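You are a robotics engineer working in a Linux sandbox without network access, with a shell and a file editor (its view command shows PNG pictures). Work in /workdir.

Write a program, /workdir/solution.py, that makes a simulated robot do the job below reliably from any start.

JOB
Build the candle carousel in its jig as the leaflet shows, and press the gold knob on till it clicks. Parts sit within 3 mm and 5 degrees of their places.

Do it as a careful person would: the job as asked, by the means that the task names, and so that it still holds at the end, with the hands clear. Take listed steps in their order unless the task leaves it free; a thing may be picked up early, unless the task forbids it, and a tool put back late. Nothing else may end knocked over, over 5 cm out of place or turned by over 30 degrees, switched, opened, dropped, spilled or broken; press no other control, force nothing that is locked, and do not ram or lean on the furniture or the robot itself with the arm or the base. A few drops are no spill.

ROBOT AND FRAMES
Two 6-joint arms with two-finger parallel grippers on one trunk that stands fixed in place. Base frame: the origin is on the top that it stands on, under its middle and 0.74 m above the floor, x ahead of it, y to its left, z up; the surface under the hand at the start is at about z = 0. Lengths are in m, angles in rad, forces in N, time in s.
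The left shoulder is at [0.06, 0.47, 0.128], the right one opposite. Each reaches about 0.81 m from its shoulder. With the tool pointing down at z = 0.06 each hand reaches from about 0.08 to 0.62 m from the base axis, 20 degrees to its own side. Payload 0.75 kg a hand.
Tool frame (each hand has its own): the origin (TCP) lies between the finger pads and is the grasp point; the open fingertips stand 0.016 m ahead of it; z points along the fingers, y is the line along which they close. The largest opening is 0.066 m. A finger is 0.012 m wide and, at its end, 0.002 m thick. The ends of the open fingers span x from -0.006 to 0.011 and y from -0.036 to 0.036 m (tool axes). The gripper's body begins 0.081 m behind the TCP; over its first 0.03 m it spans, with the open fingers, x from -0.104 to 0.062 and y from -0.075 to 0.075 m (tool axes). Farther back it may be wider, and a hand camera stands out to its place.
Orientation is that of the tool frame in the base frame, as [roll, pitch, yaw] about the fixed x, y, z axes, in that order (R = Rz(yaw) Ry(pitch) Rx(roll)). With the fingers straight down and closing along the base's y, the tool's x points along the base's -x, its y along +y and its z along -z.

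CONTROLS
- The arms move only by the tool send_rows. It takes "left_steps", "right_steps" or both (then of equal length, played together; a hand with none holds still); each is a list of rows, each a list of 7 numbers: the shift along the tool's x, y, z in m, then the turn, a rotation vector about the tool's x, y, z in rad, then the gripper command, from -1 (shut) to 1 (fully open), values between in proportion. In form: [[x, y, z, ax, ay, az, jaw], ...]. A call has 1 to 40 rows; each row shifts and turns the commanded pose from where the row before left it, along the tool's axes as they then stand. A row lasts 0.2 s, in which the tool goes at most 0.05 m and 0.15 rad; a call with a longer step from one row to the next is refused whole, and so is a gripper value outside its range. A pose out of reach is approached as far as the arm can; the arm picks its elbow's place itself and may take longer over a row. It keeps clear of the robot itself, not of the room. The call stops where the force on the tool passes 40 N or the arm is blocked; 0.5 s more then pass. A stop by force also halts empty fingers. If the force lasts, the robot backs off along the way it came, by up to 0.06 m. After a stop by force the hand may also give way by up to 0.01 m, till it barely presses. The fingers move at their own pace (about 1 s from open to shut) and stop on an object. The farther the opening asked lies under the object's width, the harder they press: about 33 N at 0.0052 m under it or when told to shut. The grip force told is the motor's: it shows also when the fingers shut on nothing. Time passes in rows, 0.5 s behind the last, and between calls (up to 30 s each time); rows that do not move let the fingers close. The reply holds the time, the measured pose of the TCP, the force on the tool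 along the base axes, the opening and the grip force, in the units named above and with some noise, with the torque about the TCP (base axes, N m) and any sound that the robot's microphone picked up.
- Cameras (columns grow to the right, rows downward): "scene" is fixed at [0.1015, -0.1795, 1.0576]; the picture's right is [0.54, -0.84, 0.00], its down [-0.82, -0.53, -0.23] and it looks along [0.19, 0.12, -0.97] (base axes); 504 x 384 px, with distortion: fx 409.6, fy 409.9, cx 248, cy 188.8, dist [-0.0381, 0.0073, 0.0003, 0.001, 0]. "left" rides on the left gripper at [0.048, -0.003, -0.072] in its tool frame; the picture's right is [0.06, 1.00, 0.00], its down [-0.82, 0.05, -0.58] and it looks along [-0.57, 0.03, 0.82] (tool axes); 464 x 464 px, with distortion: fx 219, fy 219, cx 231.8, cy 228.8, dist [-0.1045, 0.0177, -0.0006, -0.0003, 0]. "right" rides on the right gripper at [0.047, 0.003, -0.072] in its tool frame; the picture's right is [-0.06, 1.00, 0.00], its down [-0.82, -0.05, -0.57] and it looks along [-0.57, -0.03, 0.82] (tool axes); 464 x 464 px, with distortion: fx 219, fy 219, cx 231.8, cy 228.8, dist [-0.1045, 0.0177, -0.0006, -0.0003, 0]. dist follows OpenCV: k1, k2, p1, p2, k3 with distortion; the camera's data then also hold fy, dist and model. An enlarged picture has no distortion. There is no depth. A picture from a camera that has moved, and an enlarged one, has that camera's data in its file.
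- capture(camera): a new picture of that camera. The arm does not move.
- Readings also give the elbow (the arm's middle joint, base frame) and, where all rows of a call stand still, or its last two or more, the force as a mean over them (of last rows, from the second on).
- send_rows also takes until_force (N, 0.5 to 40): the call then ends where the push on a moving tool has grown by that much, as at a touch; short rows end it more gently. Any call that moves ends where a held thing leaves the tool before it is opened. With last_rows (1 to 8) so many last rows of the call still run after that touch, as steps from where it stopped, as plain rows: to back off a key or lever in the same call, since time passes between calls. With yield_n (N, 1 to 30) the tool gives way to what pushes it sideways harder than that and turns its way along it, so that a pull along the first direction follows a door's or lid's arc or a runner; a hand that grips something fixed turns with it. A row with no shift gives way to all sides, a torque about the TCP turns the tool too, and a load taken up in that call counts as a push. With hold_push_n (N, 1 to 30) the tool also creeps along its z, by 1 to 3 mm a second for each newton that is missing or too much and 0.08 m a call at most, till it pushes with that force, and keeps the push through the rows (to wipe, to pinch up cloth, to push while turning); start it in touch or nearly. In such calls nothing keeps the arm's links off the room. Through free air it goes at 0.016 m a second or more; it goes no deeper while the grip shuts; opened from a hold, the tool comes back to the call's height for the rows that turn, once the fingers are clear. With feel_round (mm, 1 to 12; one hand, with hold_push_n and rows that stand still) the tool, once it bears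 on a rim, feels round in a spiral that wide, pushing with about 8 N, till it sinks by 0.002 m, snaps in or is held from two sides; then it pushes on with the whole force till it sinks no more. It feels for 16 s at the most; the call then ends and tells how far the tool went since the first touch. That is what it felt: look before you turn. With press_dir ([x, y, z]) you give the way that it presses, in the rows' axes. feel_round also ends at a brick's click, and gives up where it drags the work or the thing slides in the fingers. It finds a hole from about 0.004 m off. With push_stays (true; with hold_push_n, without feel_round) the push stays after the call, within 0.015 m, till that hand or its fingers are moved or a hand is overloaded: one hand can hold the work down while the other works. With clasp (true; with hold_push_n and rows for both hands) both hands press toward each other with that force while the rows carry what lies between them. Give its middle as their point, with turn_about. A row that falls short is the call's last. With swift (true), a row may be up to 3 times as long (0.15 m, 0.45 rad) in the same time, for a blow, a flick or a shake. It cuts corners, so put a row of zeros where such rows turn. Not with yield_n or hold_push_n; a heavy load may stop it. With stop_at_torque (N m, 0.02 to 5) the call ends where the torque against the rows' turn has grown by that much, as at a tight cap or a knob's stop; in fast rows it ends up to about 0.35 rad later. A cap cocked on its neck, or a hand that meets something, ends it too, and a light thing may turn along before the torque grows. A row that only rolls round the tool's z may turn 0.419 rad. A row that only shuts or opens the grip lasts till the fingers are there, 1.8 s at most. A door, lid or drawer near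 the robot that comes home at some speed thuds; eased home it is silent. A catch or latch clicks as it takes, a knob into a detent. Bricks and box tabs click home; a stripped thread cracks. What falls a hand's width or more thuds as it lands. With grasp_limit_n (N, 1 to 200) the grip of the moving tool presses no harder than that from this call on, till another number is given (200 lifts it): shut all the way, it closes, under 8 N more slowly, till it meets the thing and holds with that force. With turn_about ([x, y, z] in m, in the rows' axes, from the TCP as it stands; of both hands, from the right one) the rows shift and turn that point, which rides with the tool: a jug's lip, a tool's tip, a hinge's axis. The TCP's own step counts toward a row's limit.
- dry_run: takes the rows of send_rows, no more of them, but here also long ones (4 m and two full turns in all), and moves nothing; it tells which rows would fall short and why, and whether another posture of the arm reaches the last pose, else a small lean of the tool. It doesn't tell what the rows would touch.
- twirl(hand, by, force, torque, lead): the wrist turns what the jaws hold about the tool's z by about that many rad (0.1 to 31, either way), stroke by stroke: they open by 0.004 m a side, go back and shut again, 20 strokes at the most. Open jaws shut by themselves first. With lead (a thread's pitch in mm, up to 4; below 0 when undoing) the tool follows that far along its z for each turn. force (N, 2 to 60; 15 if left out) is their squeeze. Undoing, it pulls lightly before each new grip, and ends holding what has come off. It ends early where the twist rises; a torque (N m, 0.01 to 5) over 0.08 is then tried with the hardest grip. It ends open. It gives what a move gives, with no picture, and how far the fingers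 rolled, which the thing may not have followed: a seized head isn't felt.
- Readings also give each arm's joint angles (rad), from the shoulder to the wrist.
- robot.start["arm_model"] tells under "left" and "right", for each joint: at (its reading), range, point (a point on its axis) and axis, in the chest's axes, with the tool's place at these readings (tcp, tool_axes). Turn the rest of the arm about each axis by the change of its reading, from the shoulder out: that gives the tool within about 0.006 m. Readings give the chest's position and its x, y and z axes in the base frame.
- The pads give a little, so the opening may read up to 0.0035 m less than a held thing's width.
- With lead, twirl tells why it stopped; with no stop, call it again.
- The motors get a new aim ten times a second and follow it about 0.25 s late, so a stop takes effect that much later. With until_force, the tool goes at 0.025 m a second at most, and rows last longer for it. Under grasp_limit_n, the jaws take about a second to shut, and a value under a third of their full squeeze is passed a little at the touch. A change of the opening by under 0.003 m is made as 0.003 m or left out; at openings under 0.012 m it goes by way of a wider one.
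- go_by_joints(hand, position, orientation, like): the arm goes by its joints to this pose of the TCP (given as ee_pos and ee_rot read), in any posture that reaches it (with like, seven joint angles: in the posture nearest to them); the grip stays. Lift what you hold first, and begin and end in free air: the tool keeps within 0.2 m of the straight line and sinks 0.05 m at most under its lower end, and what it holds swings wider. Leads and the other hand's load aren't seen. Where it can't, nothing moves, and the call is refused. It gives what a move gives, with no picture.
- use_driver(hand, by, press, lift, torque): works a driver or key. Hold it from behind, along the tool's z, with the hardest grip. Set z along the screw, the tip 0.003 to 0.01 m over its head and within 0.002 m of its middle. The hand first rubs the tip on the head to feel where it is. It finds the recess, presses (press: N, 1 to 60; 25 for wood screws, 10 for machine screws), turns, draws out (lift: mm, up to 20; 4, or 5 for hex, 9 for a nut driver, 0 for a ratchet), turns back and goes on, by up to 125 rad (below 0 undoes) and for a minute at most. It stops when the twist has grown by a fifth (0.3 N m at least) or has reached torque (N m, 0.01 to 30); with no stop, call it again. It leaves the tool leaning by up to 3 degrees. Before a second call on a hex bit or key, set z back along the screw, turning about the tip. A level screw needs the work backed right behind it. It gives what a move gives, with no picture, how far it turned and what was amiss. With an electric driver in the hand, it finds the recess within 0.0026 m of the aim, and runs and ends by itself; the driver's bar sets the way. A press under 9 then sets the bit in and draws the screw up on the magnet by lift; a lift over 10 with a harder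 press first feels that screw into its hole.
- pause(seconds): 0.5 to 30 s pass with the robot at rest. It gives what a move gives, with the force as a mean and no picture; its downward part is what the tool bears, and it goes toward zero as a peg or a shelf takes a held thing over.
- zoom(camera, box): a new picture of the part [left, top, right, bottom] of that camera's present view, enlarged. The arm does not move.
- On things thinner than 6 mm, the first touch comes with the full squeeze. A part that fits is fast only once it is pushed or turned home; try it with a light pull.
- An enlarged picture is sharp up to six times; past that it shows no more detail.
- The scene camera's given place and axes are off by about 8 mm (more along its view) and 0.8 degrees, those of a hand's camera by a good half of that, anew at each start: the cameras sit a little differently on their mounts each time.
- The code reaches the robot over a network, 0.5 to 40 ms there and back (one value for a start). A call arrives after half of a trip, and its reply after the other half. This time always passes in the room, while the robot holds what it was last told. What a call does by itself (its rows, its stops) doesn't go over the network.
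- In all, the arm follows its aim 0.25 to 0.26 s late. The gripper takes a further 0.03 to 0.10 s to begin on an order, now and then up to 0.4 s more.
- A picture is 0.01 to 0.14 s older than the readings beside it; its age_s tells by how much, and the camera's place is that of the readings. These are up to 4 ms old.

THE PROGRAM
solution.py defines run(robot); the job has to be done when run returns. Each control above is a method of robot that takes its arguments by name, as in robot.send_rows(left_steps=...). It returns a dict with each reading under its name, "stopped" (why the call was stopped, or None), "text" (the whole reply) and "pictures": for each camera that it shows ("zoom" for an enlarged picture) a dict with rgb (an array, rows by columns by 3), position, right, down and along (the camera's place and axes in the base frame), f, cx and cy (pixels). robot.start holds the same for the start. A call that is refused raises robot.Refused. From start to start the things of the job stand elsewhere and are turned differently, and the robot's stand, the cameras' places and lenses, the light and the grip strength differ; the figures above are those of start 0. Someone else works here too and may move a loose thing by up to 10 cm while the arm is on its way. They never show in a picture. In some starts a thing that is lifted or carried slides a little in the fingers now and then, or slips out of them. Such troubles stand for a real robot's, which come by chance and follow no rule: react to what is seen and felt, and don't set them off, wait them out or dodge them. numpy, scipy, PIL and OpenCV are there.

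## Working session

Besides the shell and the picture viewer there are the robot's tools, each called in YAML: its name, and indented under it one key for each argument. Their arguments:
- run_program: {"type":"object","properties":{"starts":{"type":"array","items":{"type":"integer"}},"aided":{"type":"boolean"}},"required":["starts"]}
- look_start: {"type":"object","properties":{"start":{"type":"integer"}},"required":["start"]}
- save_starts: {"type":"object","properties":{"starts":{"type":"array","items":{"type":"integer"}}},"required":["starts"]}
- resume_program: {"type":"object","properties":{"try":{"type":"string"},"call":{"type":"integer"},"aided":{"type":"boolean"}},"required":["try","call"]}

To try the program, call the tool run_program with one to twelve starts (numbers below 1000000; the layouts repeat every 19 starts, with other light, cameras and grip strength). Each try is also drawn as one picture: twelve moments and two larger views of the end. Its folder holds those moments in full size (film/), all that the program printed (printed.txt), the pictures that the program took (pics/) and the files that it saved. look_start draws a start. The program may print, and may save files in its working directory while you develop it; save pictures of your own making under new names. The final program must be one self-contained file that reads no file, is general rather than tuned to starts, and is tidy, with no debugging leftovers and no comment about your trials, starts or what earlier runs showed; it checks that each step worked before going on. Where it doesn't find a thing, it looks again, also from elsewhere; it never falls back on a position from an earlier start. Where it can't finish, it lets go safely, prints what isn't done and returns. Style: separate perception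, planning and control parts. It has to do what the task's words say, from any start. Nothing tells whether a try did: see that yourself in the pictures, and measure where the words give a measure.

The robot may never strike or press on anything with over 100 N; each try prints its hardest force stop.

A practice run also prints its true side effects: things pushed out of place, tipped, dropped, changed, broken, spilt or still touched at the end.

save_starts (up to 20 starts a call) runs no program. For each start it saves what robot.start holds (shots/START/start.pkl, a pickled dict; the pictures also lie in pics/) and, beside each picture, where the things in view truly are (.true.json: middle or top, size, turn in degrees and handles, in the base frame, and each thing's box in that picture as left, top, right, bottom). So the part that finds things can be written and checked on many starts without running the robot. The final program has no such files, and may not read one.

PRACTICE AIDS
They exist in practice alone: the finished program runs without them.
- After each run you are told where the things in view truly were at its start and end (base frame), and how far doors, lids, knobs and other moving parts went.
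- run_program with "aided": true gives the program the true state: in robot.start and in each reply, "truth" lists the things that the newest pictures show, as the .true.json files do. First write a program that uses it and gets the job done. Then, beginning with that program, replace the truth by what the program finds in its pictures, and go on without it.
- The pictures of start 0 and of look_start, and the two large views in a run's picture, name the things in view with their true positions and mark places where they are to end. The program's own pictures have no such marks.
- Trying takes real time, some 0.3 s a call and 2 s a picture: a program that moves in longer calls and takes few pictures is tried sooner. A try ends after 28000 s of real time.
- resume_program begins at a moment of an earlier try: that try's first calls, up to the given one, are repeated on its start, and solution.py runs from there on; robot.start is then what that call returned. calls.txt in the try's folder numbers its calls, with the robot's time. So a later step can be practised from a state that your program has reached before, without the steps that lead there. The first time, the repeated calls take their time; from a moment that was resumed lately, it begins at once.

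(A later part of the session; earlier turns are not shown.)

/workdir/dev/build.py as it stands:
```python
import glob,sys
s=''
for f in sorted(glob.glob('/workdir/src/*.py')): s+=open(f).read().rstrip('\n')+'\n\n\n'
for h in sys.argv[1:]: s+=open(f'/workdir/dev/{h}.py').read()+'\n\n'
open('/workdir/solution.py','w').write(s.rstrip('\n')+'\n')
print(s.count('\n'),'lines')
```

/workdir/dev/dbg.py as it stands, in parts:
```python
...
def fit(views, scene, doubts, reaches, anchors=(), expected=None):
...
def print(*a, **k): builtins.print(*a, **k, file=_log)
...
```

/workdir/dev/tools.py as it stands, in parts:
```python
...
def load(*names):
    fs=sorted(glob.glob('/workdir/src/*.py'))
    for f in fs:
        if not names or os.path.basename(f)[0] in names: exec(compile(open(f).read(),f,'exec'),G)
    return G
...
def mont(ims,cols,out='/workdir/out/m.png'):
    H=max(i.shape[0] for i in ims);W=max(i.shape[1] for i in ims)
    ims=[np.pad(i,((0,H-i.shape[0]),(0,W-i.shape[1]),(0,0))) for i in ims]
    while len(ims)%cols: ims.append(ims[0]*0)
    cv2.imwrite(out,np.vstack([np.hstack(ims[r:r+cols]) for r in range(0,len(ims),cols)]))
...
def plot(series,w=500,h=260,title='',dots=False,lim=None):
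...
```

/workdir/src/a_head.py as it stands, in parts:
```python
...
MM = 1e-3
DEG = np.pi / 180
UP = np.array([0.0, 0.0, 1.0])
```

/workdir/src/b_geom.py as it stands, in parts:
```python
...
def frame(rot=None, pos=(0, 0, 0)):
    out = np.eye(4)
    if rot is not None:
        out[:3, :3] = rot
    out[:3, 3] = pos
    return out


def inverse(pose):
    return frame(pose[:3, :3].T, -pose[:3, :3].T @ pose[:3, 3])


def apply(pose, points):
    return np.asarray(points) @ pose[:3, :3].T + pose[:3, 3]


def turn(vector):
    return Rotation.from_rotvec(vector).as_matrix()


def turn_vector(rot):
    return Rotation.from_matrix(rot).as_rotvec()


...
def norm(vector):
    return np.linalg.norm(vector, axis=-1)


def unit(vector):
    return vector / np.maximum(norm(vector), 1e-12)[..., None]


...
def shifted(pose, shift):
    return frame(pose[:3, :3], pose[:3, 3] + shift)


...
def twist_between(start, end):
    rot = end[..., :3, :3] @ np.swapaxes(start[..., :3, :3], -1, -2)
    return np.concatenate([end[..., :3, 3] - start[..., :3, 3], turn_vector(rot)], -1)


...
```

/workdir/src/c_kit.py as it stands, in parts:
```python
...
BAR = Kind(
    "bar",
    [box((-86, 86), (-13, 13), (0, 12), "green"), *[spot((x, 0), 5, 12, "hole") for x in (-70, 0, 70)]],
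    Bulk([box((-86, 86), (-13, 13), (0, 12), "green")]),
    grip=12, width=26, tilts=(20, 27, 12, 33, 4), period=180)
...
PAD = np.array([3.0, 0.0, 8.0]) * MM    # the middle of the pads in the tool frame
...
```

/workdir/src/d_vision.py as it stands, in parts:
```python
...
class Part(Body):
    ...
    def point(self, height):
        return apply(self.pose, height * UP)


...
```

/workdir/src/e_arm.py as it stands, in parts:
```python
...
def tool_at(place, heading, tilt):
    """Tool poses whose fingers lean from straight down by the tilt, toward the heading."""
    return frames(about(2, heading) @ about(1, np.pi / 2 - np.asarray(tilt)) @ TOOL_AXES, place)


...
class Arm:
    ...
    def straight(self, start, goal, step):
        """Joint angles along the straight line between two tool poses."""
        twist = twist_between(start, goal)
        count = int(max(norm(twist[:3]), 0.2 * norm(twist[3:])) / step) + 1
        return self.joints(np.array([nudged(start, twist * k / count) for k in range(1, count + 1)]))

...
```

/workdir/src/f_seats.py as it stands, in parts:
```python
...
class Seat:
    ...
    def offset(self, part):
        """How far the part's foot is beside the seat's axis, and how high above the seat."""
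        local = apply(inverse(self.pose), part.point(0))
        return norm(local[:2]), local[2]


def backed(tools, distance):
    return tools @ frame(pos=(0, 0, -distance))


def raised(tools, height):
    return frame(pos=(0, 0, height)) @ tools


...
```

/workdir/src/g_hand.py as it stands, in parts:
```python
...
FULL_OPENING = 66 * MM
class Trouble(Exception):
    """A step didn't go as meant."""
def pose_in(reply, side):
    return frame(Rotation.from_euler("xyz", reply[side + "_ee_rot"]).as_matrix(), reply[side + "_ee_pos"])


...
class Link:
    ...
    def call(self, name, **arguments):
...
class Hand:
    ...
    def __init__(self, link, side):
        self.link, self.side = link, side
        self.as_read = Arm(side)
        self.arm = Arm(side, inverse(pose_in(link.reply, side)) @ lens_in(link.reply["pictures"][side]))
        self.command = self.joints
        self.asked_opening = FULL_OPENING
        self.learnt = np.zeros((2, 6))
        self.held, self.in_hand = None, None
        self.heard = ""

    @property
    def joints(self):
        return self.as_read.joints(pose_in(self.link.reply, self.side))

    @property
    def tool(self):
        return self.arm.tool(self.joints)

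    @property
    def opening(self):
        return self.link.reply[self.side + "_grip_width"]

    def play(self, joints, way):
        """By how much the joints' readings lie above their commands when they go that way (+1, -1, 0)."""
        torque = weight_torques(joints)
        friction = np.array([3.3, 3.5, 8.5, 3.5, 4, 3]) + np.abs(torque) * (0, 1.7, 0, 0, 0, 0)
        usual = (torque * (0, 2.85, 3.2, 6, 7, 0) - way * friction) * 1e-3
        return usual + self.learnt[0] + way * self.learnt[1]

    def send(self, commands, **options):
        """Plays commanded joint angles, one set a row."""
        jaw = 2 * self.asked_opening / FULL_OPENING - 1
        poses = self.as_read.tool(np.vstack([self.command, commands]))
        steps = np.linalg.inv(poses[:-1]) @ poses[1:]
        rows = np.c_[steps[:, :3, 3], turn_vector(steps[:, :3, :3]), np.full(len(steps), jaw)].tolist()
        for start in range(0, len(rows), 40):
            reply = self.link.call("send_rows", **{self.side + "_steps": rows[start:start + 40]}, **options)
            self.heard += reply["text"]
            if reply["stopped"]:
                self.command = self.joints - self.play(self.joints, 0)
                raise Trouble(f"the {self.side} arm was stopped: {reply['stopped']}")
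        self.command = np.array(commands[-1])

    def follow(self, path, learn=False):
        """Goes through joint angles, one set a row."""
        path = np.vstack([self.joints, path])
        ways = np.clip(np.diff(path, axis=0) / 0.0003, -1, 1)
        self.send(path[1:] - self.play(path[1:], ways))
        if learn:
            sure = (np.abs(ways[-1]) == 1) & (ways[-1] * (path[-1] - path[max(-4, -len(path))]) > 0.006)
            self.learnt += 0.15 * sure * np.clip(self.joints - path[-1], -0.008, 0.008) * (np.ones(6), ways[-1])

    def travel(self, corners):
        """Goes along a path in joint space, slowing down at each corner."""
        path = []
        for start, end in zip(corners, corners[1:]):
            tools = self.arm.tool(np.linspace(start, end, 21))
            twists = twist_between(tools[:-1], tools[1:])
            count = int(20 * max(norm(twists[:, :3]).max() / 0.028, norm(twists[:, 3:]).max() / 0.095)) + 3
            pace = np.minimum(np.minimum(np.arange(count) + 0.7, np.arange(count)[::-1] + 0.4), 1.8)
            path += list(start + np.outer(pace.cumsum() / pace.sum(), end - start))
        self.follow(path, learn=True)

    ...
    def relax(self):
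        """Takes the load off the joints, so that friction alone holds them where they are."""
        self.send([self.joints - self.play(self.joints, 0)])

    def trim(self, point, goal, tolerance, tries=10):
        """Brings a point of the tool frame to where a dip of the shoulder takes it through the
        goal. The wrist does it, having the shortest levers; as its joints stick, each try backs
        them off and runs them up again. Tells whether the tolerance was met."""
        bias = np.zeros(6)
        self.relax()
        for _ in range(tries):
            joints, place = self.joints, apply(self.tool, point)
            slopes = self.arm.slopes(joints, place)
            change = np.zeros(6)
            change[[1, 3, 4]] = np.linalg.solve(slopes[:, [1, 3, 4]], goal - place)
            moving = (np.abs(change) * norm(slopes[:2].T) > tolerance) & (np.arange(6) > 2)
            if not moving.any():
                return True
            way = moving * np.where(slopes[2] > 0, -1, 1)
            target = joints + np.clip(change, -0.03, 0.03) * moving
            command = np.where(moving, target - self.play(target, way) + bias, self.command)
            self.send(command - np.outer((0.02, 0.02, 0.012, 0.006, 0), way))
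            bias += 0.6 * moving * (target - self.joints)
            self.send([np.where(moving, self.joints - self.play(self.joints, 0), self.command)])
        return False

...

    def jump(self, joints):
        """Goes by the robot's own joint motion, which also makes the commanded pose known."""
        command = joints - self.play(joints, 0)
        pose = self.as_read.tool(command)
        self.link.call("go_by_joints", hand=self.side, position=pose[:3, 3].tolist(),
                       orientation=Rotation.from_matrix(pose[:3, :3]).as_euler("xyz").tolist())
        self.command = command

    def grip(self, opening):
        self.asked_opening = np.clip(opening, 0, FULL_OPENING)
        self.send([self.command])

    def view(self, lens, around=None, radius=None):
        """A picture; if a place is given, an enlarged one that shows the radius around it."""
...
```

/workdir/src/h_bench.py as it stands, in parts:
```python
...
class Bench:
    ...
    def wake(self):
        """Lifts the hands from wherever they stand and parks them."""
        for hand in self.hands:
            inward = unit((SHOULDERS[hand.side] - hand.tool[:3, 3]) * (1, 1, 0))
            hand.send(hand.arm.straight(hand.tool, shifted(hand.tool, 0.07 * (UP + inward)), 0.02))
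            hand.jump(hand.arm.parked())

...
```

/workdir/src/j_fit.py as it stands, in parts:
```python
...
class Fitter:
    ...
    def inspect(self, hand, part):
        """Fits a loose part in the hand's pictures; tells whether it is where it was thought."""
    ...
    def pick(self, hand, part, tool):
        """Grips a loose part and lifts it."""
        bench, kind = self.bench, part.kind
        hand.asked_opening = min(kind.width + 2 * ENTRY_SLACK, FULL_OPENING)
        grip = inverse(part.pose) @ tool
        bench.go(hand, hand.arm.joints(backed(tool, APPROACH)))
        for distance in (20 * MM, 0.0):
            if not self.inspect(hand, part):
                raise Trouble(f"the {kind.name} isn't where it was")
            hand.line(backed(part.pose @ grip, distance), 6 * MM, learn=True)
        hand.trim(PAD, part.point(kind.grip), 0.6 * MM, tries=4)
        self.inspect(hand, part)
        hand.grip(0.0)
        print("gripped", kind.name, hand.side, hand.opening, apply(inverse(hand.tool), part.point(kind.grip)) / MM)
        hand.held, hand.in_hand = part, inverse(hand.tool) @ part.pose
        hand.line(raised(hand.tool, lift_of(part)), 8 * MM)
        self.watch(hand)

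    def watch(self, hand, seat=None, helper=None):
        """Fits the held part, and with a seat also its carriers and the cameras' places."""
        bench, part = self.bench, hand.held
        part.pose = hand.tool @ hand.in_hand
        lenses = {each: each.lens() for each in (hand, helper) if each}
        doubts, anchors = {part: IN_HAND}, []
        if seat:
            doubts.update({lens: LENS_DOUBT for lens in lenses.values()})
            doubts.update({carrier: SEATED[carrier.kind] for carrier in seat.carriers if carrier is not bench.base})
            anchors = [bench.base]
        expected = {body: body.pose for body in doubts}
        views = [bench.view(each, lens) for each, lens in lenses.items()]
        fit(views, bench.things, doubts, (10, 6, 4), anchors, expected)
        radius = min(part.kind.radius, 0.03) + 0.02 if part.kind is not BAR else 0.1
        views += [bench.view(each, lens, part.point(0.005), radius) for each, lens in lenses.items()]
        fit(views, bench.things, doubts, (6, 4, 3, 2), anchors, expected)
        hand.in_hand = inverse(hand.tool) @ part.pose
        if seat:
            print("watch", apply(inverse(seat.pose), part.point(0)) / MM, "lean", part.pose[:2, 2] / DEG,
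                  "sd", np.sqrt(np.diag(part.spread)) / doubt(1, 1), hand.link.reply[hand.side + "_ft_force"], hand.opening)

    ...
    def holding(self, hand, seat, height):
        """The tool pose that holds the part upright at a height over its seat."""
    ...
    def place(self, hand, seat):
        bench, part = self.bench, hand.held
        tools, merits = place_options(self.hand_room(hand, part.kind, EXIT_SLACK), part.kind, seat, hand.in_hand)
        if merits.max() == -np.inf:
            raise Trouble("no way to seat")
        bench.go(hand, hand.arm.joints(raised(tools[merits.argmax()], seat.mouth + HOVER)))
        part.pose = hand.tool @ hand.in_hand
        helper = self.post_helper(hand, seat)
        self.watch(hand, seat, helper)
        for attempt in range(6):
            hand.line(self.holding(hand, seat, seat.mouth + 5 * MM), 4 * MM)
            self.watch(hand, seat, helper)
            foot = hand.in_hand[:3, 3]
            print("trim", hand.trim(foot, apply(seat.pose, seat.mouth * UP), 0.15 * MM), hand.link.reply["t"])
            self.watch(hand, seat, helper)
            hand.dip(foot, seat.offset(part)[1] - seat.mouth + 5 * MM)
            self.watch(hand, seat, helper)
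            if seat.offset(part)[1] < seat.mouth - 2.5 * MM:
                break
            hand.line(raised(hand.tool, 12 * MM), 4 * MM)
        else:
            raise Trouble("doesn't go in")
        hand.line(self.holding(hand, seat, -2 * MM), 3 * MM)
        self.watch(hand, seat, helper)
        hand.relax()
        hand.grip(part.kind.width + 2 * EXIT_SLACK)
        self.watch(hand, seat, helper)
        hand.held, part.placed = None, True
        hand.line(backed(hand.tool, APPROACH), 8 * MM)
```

View /workdir/out/m.png

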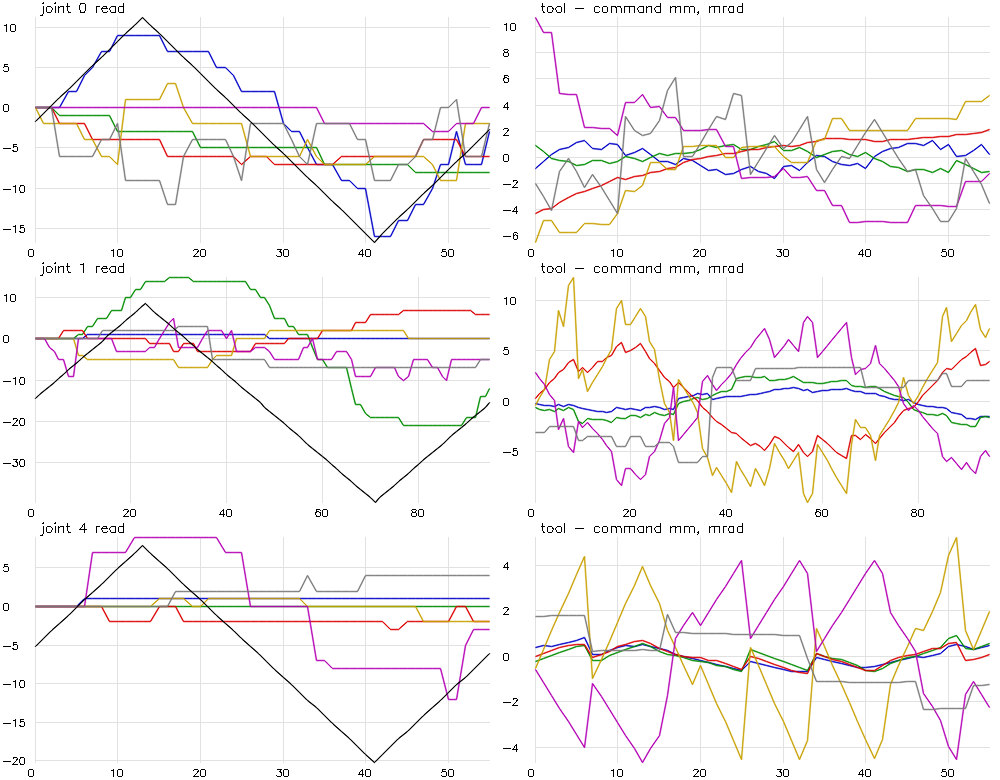

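```bash
cd /workdir && cat > dev/x4.py <<'EOF'
def run(robot):
    b=Bench(robot); b.wake(); h=b.hands[1]; L=[]; rng=np.random.default_rng(1)
    def sendp(poses): h.send(h.as_read.joints(np.array(poses)))
    T=tool_at(np.array([.33,-.08,.3]),55*DEG,35*DEG)
    q=h.arm.joints(T); h.jump(q+.05); h.travel([h.joints,q])
    def log(tag,goal): L.append((tag,b.link.reply["t"],h.as_read.tool(h.command),h.tool,goal))
    for k in range(15): log("pause",T); b.link.call("pause",seconds=1.0)
    for k in range(15): log("pause",T); h.send([h.command]*3)
    foot=apply(inverse(T),T[:3,3]-.046*UP)
    # integrator
    for tag,g in (("int.5",.5),("int1",1.)):
      for n in range(4):
        goal=shifted(T,np.r_[rng.normal(0,1.5e-3,2),0])
        for k in range(10):
            e=apply(goal,foot)-apply(h.tool,foot)
            sendp([shifted(h.as_read.tool(h.command),g*e)]); log(tag,goal)
    # repeated descents
    for tag,st,cnt in (("ilc3",3e-3,6),("ilc1",1.2e-3,14)):
        c=h.as_read.tool(h.command)
        for k in range(16):
            sendp([raised(c,z) for z in (8e-3,16e-3,st*cnt,*(st*np.arange(cnt)[::-1]))]); log(tag,T)
            e=apply(T,foot)-apply(h.tool,foot)
            sendp([raised(c,-2e-3),raised(c,-4e-3)]); log(tag+"on",T)
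            c=shifted(c,(.9 if k<2 else .4)*e)
    # decaying wobble
    c=h.as_read.tool(h.command)
    for k in range(16):
        sendp([shifted(c,a*np.array([np.cos(i*2.1),np.sin(i*2.1),(-1)**i])*1e-3) for i,a in enumerate(np.linspace(6,0,10))]); log("wob",T)
        e=apply(T,foot)-apply(h.tool,foot); c=shifted(c,(.9 if k<2 else .4)*e)
    pickle.dump((L,foot),open("L.pkl","wb"))
EOF
python3 dev/build.py dbg x4
cat > dev/v2.py <<'EOF'
from tools import *
g=load(); ap=g['apply']
L,foot=pickle.load(open(f'/workdir/runs/{sys.argv[1]}/L.pkl','rb'))
ims=[]
for tag in dict.fromkeys(l[0] for l in L):
    R=[l for l in L if l[0]==tag]; e=np.array([ap(l[3],foot)-ap(l[4],foot) for l in R])*1e3; n=np.arange(len(e))
    ims.append(plot([(n,e[:,k]) for k in range(3)],title=tag,w=330,h=200,lim=(0,len(e),-5,3))); print(tag,e[3:].mean(0),e[3:].std(0))
mont(ims,3)
EOF
```

```text
1631 lines
```

run_program:
  starts: [7]

```text
start 7: the program ran to its end; ended at 274 s after 196 calls; force stops 0; side effects: none; picture: runs/014_start7/film.png
truly, at the start (base frame, m): spindle turntable middle [0.39, 0.247, 0.089], turned -72.0 degrees; snowman figure middle [0.133, -0.037, 0.028], turned 124.0 degrees; snowman figure middle [0.173, -0.107, 0.028], turned -123.0 degrees; snowman figure middle [0.206, 0.266, 0.028], turned 128.0 degrees; taper candle middle [0.46, -0.222, 0.038], turned -90.0 degrees; taper candle middle [0.46, -0.277, 0.038], turned -90.0 degrees; taper candle middle [0.46, -0.332, 0.038], turned -90.0 degrees; taper candle middle [0.46, -0.387, 0.038], turned -90.0 degrees; turned pillar middle [0.385, 0.143, 0.082], turned -90.0 degrees; turned pillar middle [0.385, 0.077, 0.082], turned -90.0 degrees; bridge bar middle [0.522, 0.139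, 0.006], turned 99.0 degrees; fan wheel middle [0.249, -0.355, 0.013], turned -28.0 degrees; spindle knob middle [0.477, -0.126, 0.018], turned 62.0 degrees; carousel base middle [0.33, -0.08, 0.024], turned -90.0 degrees; ball knob middle [0.352, 0.385, 0.01], turned 0.0 degrees; ball knob middle [0.408, 0.385, 0.01], turned 0.0 degrees
truly, at the end (base frame, m): spindle turntable middle [0.39, 0.247, 0.089], turned -72.0 degrees; snowman figure middle [0.133, -0.037, 0.028], turned 124.0 degrees; snowman figure middle [0.173, -0.107, 0.028], turned -123.0 degrees; snowman figure middle [0.206, 0.266, 0.028], turned 128.0 degrees; taper candle middle [0.46, -0.222, 0.038], turned -90.0 degrees; taper candle middle [0.46, -0.277, 0.038], turned -90.0 degrees; taper candle middle [0.46, -0.332, 0.038], turned -90.0 degrees; taper candle middle [0.46, -0.387, 0.038], turned -90.0 degrees; turned pillar middle [0.385, 0.143, 0.082], turned -90.0 degrees; turned pillar middle [0.385, 0.077, 0.082], turned -90.0 degrees; bridge bar middle [0.522, 0.139, 0.006], turned 99.0 degrees; fan wheel middle [0.249, -0.355, 0.013], turned -28.0 degrees; spindle knob middle [0.477, -0.126, 0.018], turned 62.0 degrees; carousel base middle [0.33, -0.08, 0.024], turned -90.0 degrees; square top frame middle [0.3, 0.51, 0.017], turned -90.0 degrees; ball knob middle [0.352, 0.385, 0.01], turned 0.0 degrees
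```

```bash
cd /workdir/dev && python3 v2.py 014_start7
```

```text
pause [1.62 0.44 6.73] [0.17 0.13 1.92]
int.5 [-0.01 -0.09  0.02] [0.75 1.23 1.83]
int1 [-0.02 -0.01  0.1 ] [0.92 0.81 2.73]
ilc3 [0.43 0.54 0.28] [0.18 0.15 0.65]
ilc3on [ 0.48  0.73 -4.21] [0.17 0.19 0.51]
ilc1 [0.13 0.07 1.99] [0.19 0.25 0.72]
ilc1on [ 0.15  0.28 -3.02] [0.16 0.17 0.65]
wob [-0.15  0.08 -0.15] [0.44 0.19 0.53]
```

View /workdir/out/m.png

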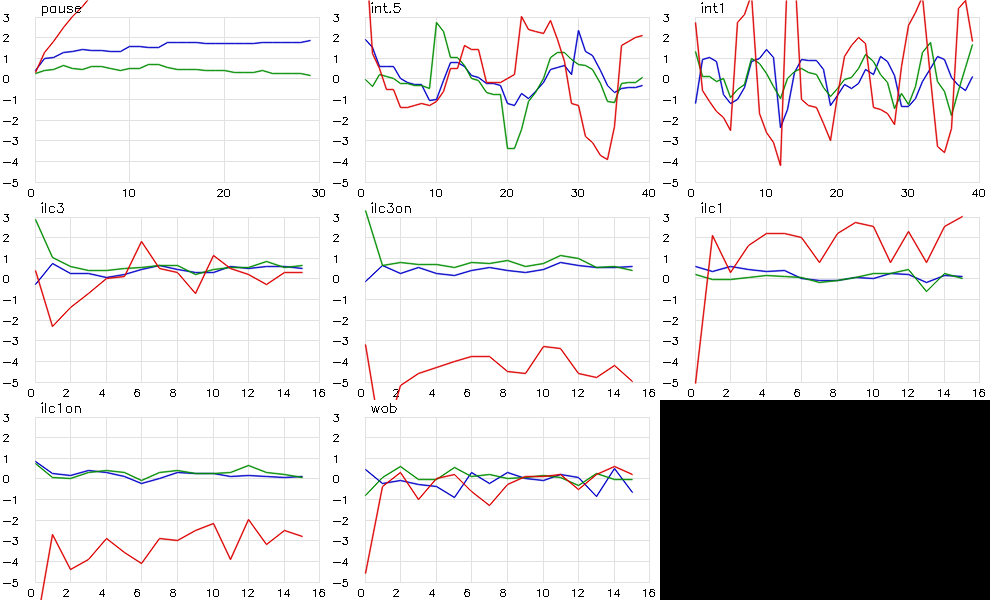

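```bash
cd /workdir/dev && cat > v3.py <<'EOF'
from tools import *
g=load(); ap=g['apply']; A=g['Arm']('right')
L,foot=pickle.load(open(f'/workdir/runs/{sys.argv[1]}/L.pkl','rb'))
L=[l for l in L if not l[0].endswith('on')]
t=np.array([l[1] for l in L]); C=np.array([l[2] for l in L]); T=np.array([l[3] for l in L])
d=g['twist_between'](C,T)*1e3; dq=(A.joints(T)-A.joints(C))*1e3; c=g['twist_between'](C[0],C)*1e3
mont([plot([(t,d[:,k]) for k in range(6)],title='tool-cmd',w=1000,h=240),plot([(t,dq[:,k]) for k in range(6)],title='q-qcmd',w=1000,h=240),plot([(t,c[:,k]) for k in range(3)],title='cmd',w=1000,h=200)],1)
EOF
python3 v3.py 014_start7
```

```text
(no output)
```

View /workdir/out/m.png

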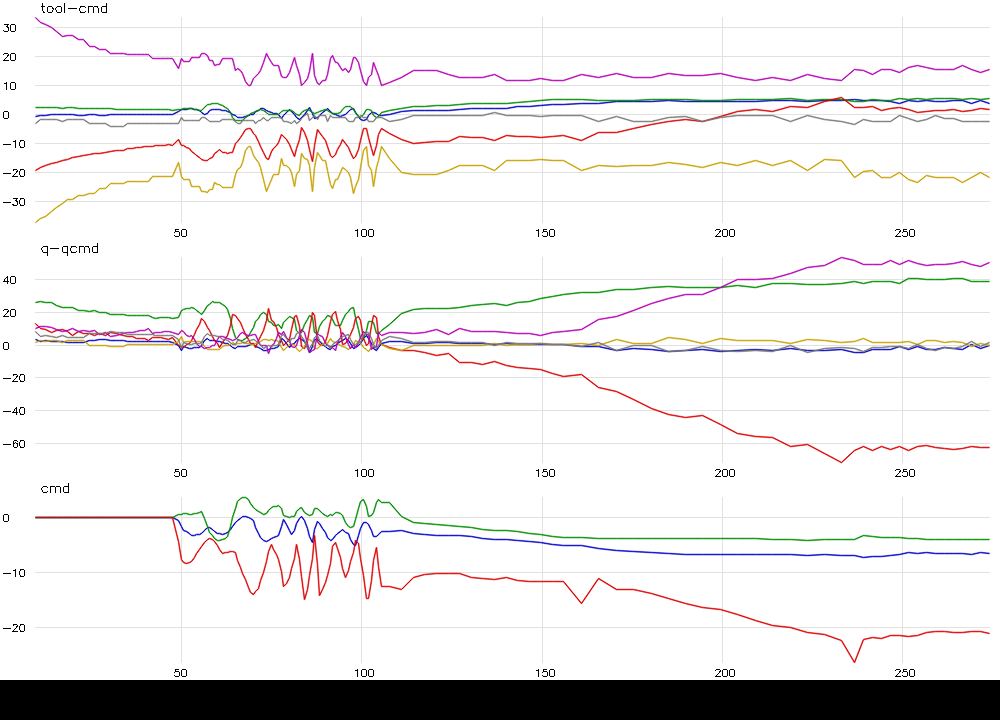

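```bash
cd /workdir && cat > dev/x4.py <<'EOF'
def run(robot):
    b=Bench(robot); b.wake(); h=b.hands[1]
    T=tool_at(np.array([.33,-.08,.3]),55*DEG,35*DEG); q=h.arm.joints(T)
    def rows(r): b.link.call("send_rows",right_steps=[[*(np.array(x[:3])*1e-3).tolist(),0,0,0,1] for x in r])
    def wob():
        p=np.array([a*np.array([np.cos(i*2.1),np.sin(i*2.1),(-1)**i]) for i,a in enumerate(np.linspace(8,0,12))]).round(0)
        rows(np.diff(np.vstack([[0,0,0],p]),axis=0)); return h.tool
    def test(tag,calls,n):
        h.jump(q); a=wob()
        for k in range(n):
            for r in calls: rows(r)
        c=wob(); d=inverse(a)@c; exp=n*sum(np.sum(r,0) for r in calls)
        print(tag,"moved",d[:3,3]/MM,"expected",exp,"rot",turn_vector(d[:3,:3])*1e3)
    test("none",[[(0,0,0)]],1)
    test(".09",[[(0,.09,0)]*40],5)
    test(".04",[[(0,.04,0)]*40],5)
    test("y asym 1call",[[(0,10,0)]*2+[(0,-1,0)]*20],10)
    test("y asym 2call",[[(0,10,0)]*2,[(0,-1,0)]*20],10)
    test("z asym",[[(0,0,-10)]*2+[(0,0,1)]*20],10)
    test("x asym",[[(10,0,0)]*2+[(-1,0,0)]*20],10)
    test("up asym",[[(6,0,-8)]*2+[(-.6,0,.8)]*20],10)
    test("up asym b",[[(-6,0,-8)]*2+[(.6,0,.8)]*20],10)
    test("up asym 3",[[(-6,0,-8)]*2+[(2.4,0,3.2)]*5],10)
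    test("sym",[[(-6,0,-8)]*2+[(6,0,8)]*2],10)
EOF
python3 dev/build.py dbg x4
```

```text
1625 lines
```

run_program:
  starts: [7]

```text
start 7: the program ran to its end; ended at 497 s after 138 calls; force stops 0; side effects: none; picture: runs/015_start7/film.png
truly, at the start (base frame, m): spindle turntable middle [0.39, 0.247, 0.089], turned -72.0 degrees; snowman figure middle [0.133, -0.037, 0.028], turned 124.0 degrees; snowman figure middle [0.173, -0.107, 0.028], turned -123.0 degrees; snowman figure middle [0.206, 0.266, 0.028], turned 128.0 degrees; taper candle middle [0.46, -0.222, 0.038], turned -90.0 degrees; taper candle middle [0.46, -0.277, 0.038], turned -90.0 degrees; taper candle middle [0.46, -0.332, 0.038], turned -90.0 degrees; taper candle middle [0.46, -0.387, 0.038], turned -90.0 degrees; turned pillar middle [0.385, 0.143, 0.082], turned -90.0 degrees; turned pillar middle [0.385, 0.077, 0.082], turned -90.0 degrees; bridge bar middle [0.522, 0.139, 0.006], turned 99.0 degrees; fan wheel middle [0.249, -0.355, 0.013], turned -28.0 degrees; spindle knob middle [0.477, -0.126, 0.018], turned 62.0 degrees; carousel base middle [0.33, -0.08, 0.024], turned -90.0 degrees; ball knob middle [0.352, 0.385, 0.01], turned 0.0 degrees; ball knob middle [0.408, 0.385, 0.01], turned 0.0 degrees
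truly, at the end (base frame, m): spindle turntable middle [0.39, 0.247, 0.089], turned -72.0 degrees; snowman figure middle [0.133, -0.037, 0.028], turned 124.0 degrees; snowman figure middle [0.173, -0.107, 0.028], turned -123.0 degrees; snowman figure middle [0.206, 0.266, 0.028], turned 128.0 degrees; taper candle middle [0.46, -0.222, 0.038], turned -90.0 degrees; taper candle middle [0.46, -0.277, 0.038], turned -90.0 degrees; taper candle middle [0.46, -0.332, 0.038], turned -90.0 degrees; taper candle middle [0.46, -0.387, 0.038], turned -90.0 degrees; turned pillar middle [0.385, 0.143, 0.082], turned -90.0 degrees; turned pillar middle [0.385, 0.077, 0.082], turned -90.0 degrees; bridge bar middle [0.522, 0.139, 0.006], turned 99.0 degrees; fan wheel middle [0.249, -0.355, 0.013], turned -28.0 degrees; spindle knob middle [0.477, -0.126, 0.018], turned 62.0 degrees; carousel base middle [0.33, -0.08, 0.024], turned -90.0 degrees; square top frame middle [0.3, 0.51, 0.017], turned -90.0 degrees; ball knob middle [0.352, 0.385, 0.01], turned 0.0 degrees
```

```bash
cd /workdir; cat runs/015_start7/log.txt
```

```text
none moved [ 1.33 -0.03  1.51] expected [0 0 0] rot [-1.15  2.   -1.64]
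.09 moved [ 0.28 19.66 -0.1 ] expected [ 0. 18.  0.] rot [1.14 2.   1.64]
.04 moved [-0.34  0.29  0.23] expected [0. 8. 0.] rot [-0.  0. -0.]
y asym 1call moved [-0.15 -0.53 -0.63] expected [0 0 0] rot [ 0. -2.  0.]
y asym 2call moved [-0.34  0.36 -0.5 ] expected [0 0 0] rot [-2. -1.  0.]
z asym moved [ 0.06 -0.73 -0.53] expected [0 0 0] rot [ 0.14 -2.    1.64]
x asym moved [-0.19 -0.38  0.62] expected [0 0 0] rot [ 2.  2. -0.]
up asym moved [ 0.37  0.37 -0.99] expected [0. 0. 0.] rot [-2.19 -2.    0.  ]
up asym b moved [ 0.32 -0.25  0.76] expected [-0.  0.  0.] rot [ 0.05  1.   -1.64]
up asym 3 moved [-0.21  0.3  -0.46] expected [ 0.  0. -0.] rot [ 1.04 -0.   -1.64]
sym moved [ 0.16  0.57 -0.48] expected [0 0 0] rot [ 0.  1. -0.]
```

```bash
cd /workdir
python3 - <<'EOF'
import re
s=open('/workdir/src/g_hand.py').read()
a=s.index('    def send(self'); b=s.index('    def travel(self')
s=s[:a]+'''    def send(self, commands, **options):
        """Plays commanded joint angles, one set a row. The robot takes rows to 0.1 mm and
        1 mrad, so each row makes up for what the one before lost."""
        rows = []
        for pose in self.as_read.tool(np.array(commands)):
            step = inverse(self.aim) @ pose
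            shift, spin = step[:3, 3].round(4), turn_vector(step[:3, :3]).round(3)
            self.aim = self.aim @ frame(turn(spin), shift)
            rows.append(np.r_[shift, spin, 2 * self.asked_opening / FULL_OPENING - 1].tolist())
        for start in range(0, len(rows), 40):
            reply = self.link.call("send_rows", **{self.side + "_steps": rows[start:start + 40]}, **options)
            self.heard += reply["text"]
            if reply["stopped"]:
                self.aim, self.aim_known = self.as_read.tool(self.joints - self.play(self.joints, 0)), False
                raise Trouble(f"the {self.side} arm was stopped: {reply['stopped']}")

    def follow(self, path, learn=False):
        """Goes through joint angles, one set a row."""
        path = np.vstack([self.joints, path])
        ways = np.clip(np.diff(path, axis=0) / 0.0003, -1, 1)
        self.send(path[1:] - self.play(path[1:], ways))
        if learn:
            sure = (np.abs(ways[-1]) == 1) & (ways[-1] * (path[-1] - path[max(-4, -len(path))]) > 0.006)
            self.learnt += 0.15 * sure * np.clip(self.joints - path[-1], -0.008, 0.008) * (np.ones(6), ways[-1])

'''+s[b:]
a=s.index('    def trim(self'); b=s.index('    def grip(self')
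s=s[:a]+'''    def jump(self, joints):
        """Goes by the robot's own joint motion, which also makes the commanded pose known."""
        pose = self.as_read.tool(joints - self.play(joints, 0))
        place, angles = pose[:3, 3].round(4), Rotation.from_matrix(pose[:3, :3]).as_euler("xyz").round(3)
        self.link.call("go_by_joints", hand=self.side, position=place.tolist(), orientation=angles.tolist())
        self.aim, self.aim_known = frame(Rotation.from_euler("xyz", angles).as_matrix(), place), True

'''+s[b:]
s=s.replace("        self.command = self.joints\n","        self.aim, self.aim_known = pose_in(link.reply, side), False\n")
s=s.replace('''    @property
    def tool(self):''','''    @property
    def command(self):
        return self.as_read.joints(self.aim)

    @property
    def tool(self):''')
s+='''

class Approach:
    """Brings a tool to goals along one direction. After the same run-up every joint trails its
    command alike, so what one run missed by is made up for in the next."""

    def __init__(self, hand, goal, run_up):
        self.hand, end = hand, hand.arm.joints(goal)
        back = hand.arm.joints(shifted(goal, run_up)) - end
        self.way = np.where(back > 0, -1, 1)
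        self.back = -self.way * np.maximum(np.abs(back), 0.005)
        self.trail, self.runs = hand.play(end, self.way), 0

    def run(self, goal):
        """Goes to the start of the run-up, and from there to the goal."""
        hand, end = self.hand, self.hand.arm.joints(goal)
        lead = hand.arm.straight(hand.tool, hand.arm.tool(end + self.back), 8 * MM)
        lead -= self.trail + hand.play(end, -self.way) - hand.play(end, self.way)
        hand.send([*lead, lead[-1], *(end + np.outer(np.linspace(1, 0, 6), self.back) - self.trail)])
        self.runs += 1
        self.trail += (hand.joints - hand.command - self.trail) * max(1 / self.runs, 0.5)

    def go_on(self, goal, step=2.5 * MM, **options):
        """Goes farther the same way."""
        self.hand.send(self.hand.arm.straight(self.hand.tool, goal, step) - self.trail, **options)

    def settle(self, goal, point, tolerance, tries=6):
        """Runs till a point of the tool frame ends within the tolerance, across the approach,
        of where the goal has it. Returns the last miss."""
        along = unit(apply(self.hand.arm.tool(self.hand.arm.joints(goal) + self.back), point) - apply(goal, point))
        for _ in range(tries):
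            self.run(goal)
            miss = norm(np.cross(apply(self.hand.tool, point) - apply(goal, point), self.along))
            print("   run", (apply(self.hand.tool, point) - apply(goal, point)) / MM, twist_between(goal, self.hand.tool)[3:] / DEG)
            if miss < tolerance:
                break
        return miss
'''
s=s.replace("        along = unit(apply(self.hand.arm.tool(self.hand.arm.joints(goal) + self.back), point) - apply(goal, point))\n","")
s=s.replace("self.hand, end = hand, hand.arm.joints(goal)\n","self.hand, self.along, end = hand, unit(run_up), hand.arm.joints(goal)\n")
open('/workdir/src/g_hand.py','w').write(s)

s=open('/workdir/src/j_fit.py').read()
a=s.index('        for distance in (20 * MM, 0.0):'); b=s.index('        hand.grip(0.0)')
s=s[:a]+'''        if not self.inspect(hand, part):
            raise Trouble(f"the {kind.name} isn't where it was")
        approach = Approach(hand, tool, -15 * MM * tool[:3, 2])
        approach.run(backed(part.pose @ grip, 22 * MM))
        if not self.inspect(hand, part):
            raise Trouble(f"the {kind.name} isn't where it was")
        approach.settle(part.pose @ grip, PAD, 0.8 * MM, tries=3)
        self.inspect(hand, part)
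'''+s[b:]
a=s.index('        views = [bench.view(each, lens) for each'); b=s.index('        fit(views, bench.things, doubts, (6, 4, 3, 2), anchors, expected)')
s=s[:a]+'''        radius = min(part.kind.radius, 0.03) + 0.02 if part.kind is not BAR else 0.1
        views = [bench.view(each, lens) for each, lens in lenses.items()]
        views += [bench.view(each, lens, part.point(0.005), radius) for each, lens in lenses.items()]
        fit(views[:len(lenses)], bench.things, doubts, (10, 6, 4), anchors, expected)
'''+s[b:]
a=s.index('        self.watch(hand, seat, helper)\n        for attempt'); b=s.index('        hand.relax()\n        hand.grip(part')
s=s[:a]+'''        approach = Approach(hand, self.holding(hand, seat, seat.mouth), 14 * MM * UP)
        approach.run(self.holding(hand, seat, seat.mouth + 10 * MM))
        self.watch(hand, seat, helper)
        for attempt in range(6):
            approach.settle(self.holding(hand, seat, seat.mouth + 3 * MM), hand.in_hand[:3, 3], 0.35 * MM)
            if attempt == 0:
                self.watch(hand, seat, helper)
                if seat.offset(part)[0] > 0.4 * MM:
                    continue
            approach.go_on(self.holding(hand, seat, seat.mouth - 5 * MM))
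            self.watch(hand, seat, helper)
            if seat.offset(part)[1] < seat.mouth - 2.5 * MM:
                break
        else:
            raise Trouble("doesn't go in")
        approach.go_on(self.holding(hand, seat, -2 * MM))
        self.watch(hand, seat, helper)
'''+s[b:]
open('/workdir/src/j_fit.py','w').write(s)
EOF
python3 dev/build.py dbg x3
```

```text
1638 lines
```

run_program:
  starts: [7]
  aided: true

```text
start 7: the program crashed; ended at 212 s after 156 calls; force stops 0; side effects: none; picture: runs/016_start7/film.png
truly, at the start (base frame, m): spindle turntable middle [0.39, 0.247, 0.089], turned -72.0 degrees; snowman figure middle [0.133, -0.037, 0.028], turned 124.0 degrees; snowman figure middle [0.173, -0.107, 0.028], turned -123.0 degrees; snowman figure middle [0.206, 0.266, 0.028], turned 128.0 degrees; taper candle middle [0.46, -0.222, 0.038], turned -90.0 degrees; taper candle middle [0.46, -0.277, 0.038], turned -90.0 degrees; taper candle middle [0.46, -0.332, 0.038], turned -90.0 degrees; taper candle middle [0.46, -0.387, 0.038], turned -90.0 degrees; turned pillar middle [0.385, 0.143, 0.082], turned -90.0 degrees; turned pillar middle [0.385, 0.077, 0.082], turned -90.0 degrees; bridge bar middle [0.522, 0.139, 0.006], turned 99.0 degrees; fan wheel middle [0.249, -0.355, 0.013], turned -28.0 degrees; spindle knob middle [0.477, -0.126, 0.018], turned 62.0 degrees; carousel base middle [0.33, -0.08, 0.024], turned -90.0 degrees; ball knob middle [0.352, 0.385, 0.01], turned 0.0 degrees; ball knob middle [0.408, 0.385, 0.01], turned 0.0 degrees
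truly, at the end (base frame, m): spindle turntable middle [0.33, -0.08, 0.115], turned 164.0 degrees; snowman figure middle [0.133, -0.037, 0.028], turned 124.0 degrees; snowman figure middle [0.339, -0.05, 0.062], turned -112.0 degrees; snowman figure middle [0.206, 0.266, 0.028], turned 128.0 degrees; taper candle middle [0.46, -0.222, 0.038], turned -90.0 degrees; taper candle middle [0.46, -0.277, 0.038], turned -90.0 degrees; taper candle middle [0.46, -0.332, 0.038], turned -90.0 degrees; taper candle middle [0.46, -0.387, 0.038], turned -90.0 degrees; bridge bar middle [0.522, 0.139, 0.006], turned 99.0 degrees; fan wheel middle [0.249, -0.355, 0.013], turned -28.0 degrees; spindle knob middle [0.477, -0.126, 0.018], turned 62.0 degrees; carousel base middle [0.33, -0.08, 0.024], turned -90.0 degrees; carousel leaflet middle [0.665, -0.067, 0.133], turned -89.0 degrees; ball knob middle [0.352, 0.385, 0.01], turned 0.0 degrees; ball knob middle [0.408, 0.385, 0.01], turned 0.0 degrees; ball knob middle [0.24, 0.385, 0.01], turned 0.0 degrees
Traceback (most recent call last):
  File "solution.py", line 1628, in run
    while seats: do(SNOWMAN,seats)
                 ~~^^^^^^^^^^^^^^^
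  File "solution.py", line 1625, in do
    f.pick(hand,part,tool); f.place(hand,seat); seats.remove(seat); return part
    ~~~~~~^^^^^^^^^^^^^^^^
  File "solution.py", line 1472, in pick
    raise Trouble(f"the {kind.name} isn't where it was")
<run_path>.Trouble: the snowman isn't where it was
```

```bash
cd /workdir; sed -n '/=====/,$p' runs/016_start7/log.txt | grep -v "^  fit" | sed 's/sd \[[^]]*\]//' | cut -c1-150
```

```text
===== turntable left 135.0 89.6
   run [ 0.31 -0.07  0.79] [0.16 0.2  0.07]
gripped turntable left 0.0062 [2.66 0.12 7.48]
watch [-0.04  0.73 27.2 ] lean [-0.16 -0.07]  [-0.2, -0.3, 1.9] 0.0065
   run [-0.02 -0.12  0.29] [-0.12 -0.07 -0.02]
watch [-0.09 -0.41 21.5 ] lean [-0.1 -0.1]  [0.3, -0.5, 1.5] 0.0065
   run [-0.15 -0.61 -0.21] [ 0.06 -0.03  0.03]
   run [ 0.71 -0.54  0.09] [-0.05  0.05  0.04]
   run [-0.01  0.44 -0.22] [ 0.07 -0.03 -0.13]
   run [-0.62  0.16  0.52] [-0.13 -0.05 -0.05]
   run [ 1.34  0.14 -0.01] [ 0.07 -0.14 -0.16]
   run [-0.56  0.06  0.12] [-0.08 -0.12 -0.14]
watch [-0.19 -0.49 12.7 ] lean [-0.37 -0.11]  [1.1, 0.0, 2.8] 0.0065
watch [-0.18 -0.31  0.32] lean [-0.54 -0.12]  [0.4, -0.6, 5.9] 0.0065
watch [ 0.16 -0.25  0.3 ] lean [-0.42 -0.08]  [0.6, -2.6, 0.8] 0.0164
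===== snowman left 142.0 150.4
   run [-0.27 -0.43  0.02] [-0.21  0.1  -0.03]
gripped snowman left 0.0195 [4.89 0.1  7.38]
watch [ 0.24  0.69 12.67] lean [-0.32 -3.05]  [1.3, -1.3, 1.7] 0.0195
   run [-1.18 -0.2  -0.06] [-0.42 -0.01 -0.19]
   run [ 0.44 -0.14  0.41] [-0.05 -0.01  0.11]
   run [ 0.01 -0.   -0.63] [-0.03 -0.1  -0.22]
watch [ 0.04 -0.36  8.51] lean [-0.09 -0.16]  [1.8, 0.1, 2.1] 0.0195
watch [-0.17 -0.55  0.94] lean [-0.37 -0.54]  [0.6, -0.8, 2.3] 0.0195
watch [-0.01 -0.3   0.48] lean [ 0.09 -0.53]  [0.7, 1.7, 4.6] 0.0195
watch [-0.07 -0.35  0.53] lean [-0.04 -0.5 ]  [-0.1, 0.1, -0.1] 0.0276
===== snowman right 135.0 196.5
```

```bash
cd /workdir; grep "^  fit" runs/016_start7/log.txt | tail -n 14 | cut -c1-210; cd runs/016_start7; ls fit*.jpg | tail -1; python3 - <<'EOF'
import cv2,glob,numpy as np
f=sorted(glob.glob('fit*.jpg'))
a=cv2.imread(f[-1]); b=cv2.imread(f[-6]); c=cv2.imread(f[-8])
cv2.imwrite('/workdir/out/m.png',np.vstack([np.hstack([a,c[:,464:]]),b[:,464:]]))
EOF
```

```text
  fit 31 watch: turntable 0.75 [-0.05  0.15  0.1   0.13 -0.15  0.01]; lens 0.87 [-0.38 -0.85  0.57  0.31 -0.08  0.05]; lens 0.70 [ 1.53 -1.6  -0.76  0.2   0.19 -0.03]; base 0.81
  fit 32 watch: turntable 0.78 [-0.51  2.04  0.09  0.38 -0.02 -0.2 ]; lens 0.89 [-0.62 -0.37  0.69  0.27 -0.17  0.08]; lens 0.75 [ 1.47 -1.24 -1.16 -0.19 -0.21  0.1 ]; base 0.84
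  fit 33 watch: turntable 0.79 [-0.91  0.92 -0.45  0.11  0.4   0.36]; lens 0.90 [-0.95 -0.52  0.74  0.25 -0.2   0.12]; lens 0.75 [ 1.39 -1.13 -1.12 -0.2  -0.19  0.02]; base 0.83
  fit 34 inspect: snowman 0.41 [-0.19 -0.42  0.24  0.09  0.01 10.85]
  fit 35 inspect: snowman 0.50 [-0.4  -0.59 -0.07  0.12  0.1  10.72]
  fit 36 inspect: snowman 0.57 [ 0.4   0.14  0.24 -0.29 -0.06 13.73]
  fit 37 watch: snowman 0.70 [ 0.3   1.49  2.02 -2.23 -0.08  0.01]
  fit 38 watch: snowman 0.49 [ 0.3  -1.31 -1.72  2.55  0.07  0.08]; lens 0.76 [ 0.67 -0.72  0.06  0.13  0.11 -0.11]; lens 0.69 [ 1.2  -0.45 -0.01 -0.25  0.02 -0.06]; turntable 0.76 [ 0.1   0.16  0.38 -0.2   0.5
  fit 39 watch: snowman 0.50 [-0.16  0.41  0.12  0.31 -0.07 -0.02]; lens 0.72 [ 0.24 -0.63  0.28  0.16  0.1   0.02]; lens 0.70 [ 1.2  -0.11 -0.47 -0.26 -0.01 -0.08]; turntable 0.75 [-0.05  0.06  0.01 -0.03  0.0
  fit 40 watch: snowman 0.55 [ 0.11  0.34 -0.22  0.38 -0.19 -0.43]; lens 0.70 [ 0.38 -0.74  0.09  0.19  0.13 -0.11]; lens 0.71 [ 1.14 -0.14 -0.39 -0.27 -0.01 -0.06]; turntable 0.71 [-0.04 -0.   -0.    0.03 -0. 
  fit 41 watch: snowman 0.55 [-0.06  0.37  0.03  0.42  0.07 -0.61]; lens 0.71 [ 0.26 -0.58 -0.07  0.07  0.05 -0.06]; lens 0.71 [ 1.35 -0.29 -0.54 -0.26 -0.01 -0.02]; turntable 0.72 [-0.04 -0.07  0.04 -0.27  0.2
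  fit 42 watch: snowman 0.58 [-0.33 -0.37  0.56  0.02 -0.12 -1.04]; lens 0.70 [ 0.14 -0.68  0.12  0.18  0.04  0.  ]; lens 0.71 [ 1.22 -0.13 -0.51 -0.28  0.   -0.12]; turntable 0.71 [-0.04  0.03 -0.06  0.26 -0.2
  fit 43 inspect: snowman 0.51 [-0.97  0.19  0.87  0.14 -0.07 12.02]
  fit 44 inspect: snowman 0.32 [-0.29  0.13  0.43  0.08 -0.02 -2.9 ]
fit044.jpg
```

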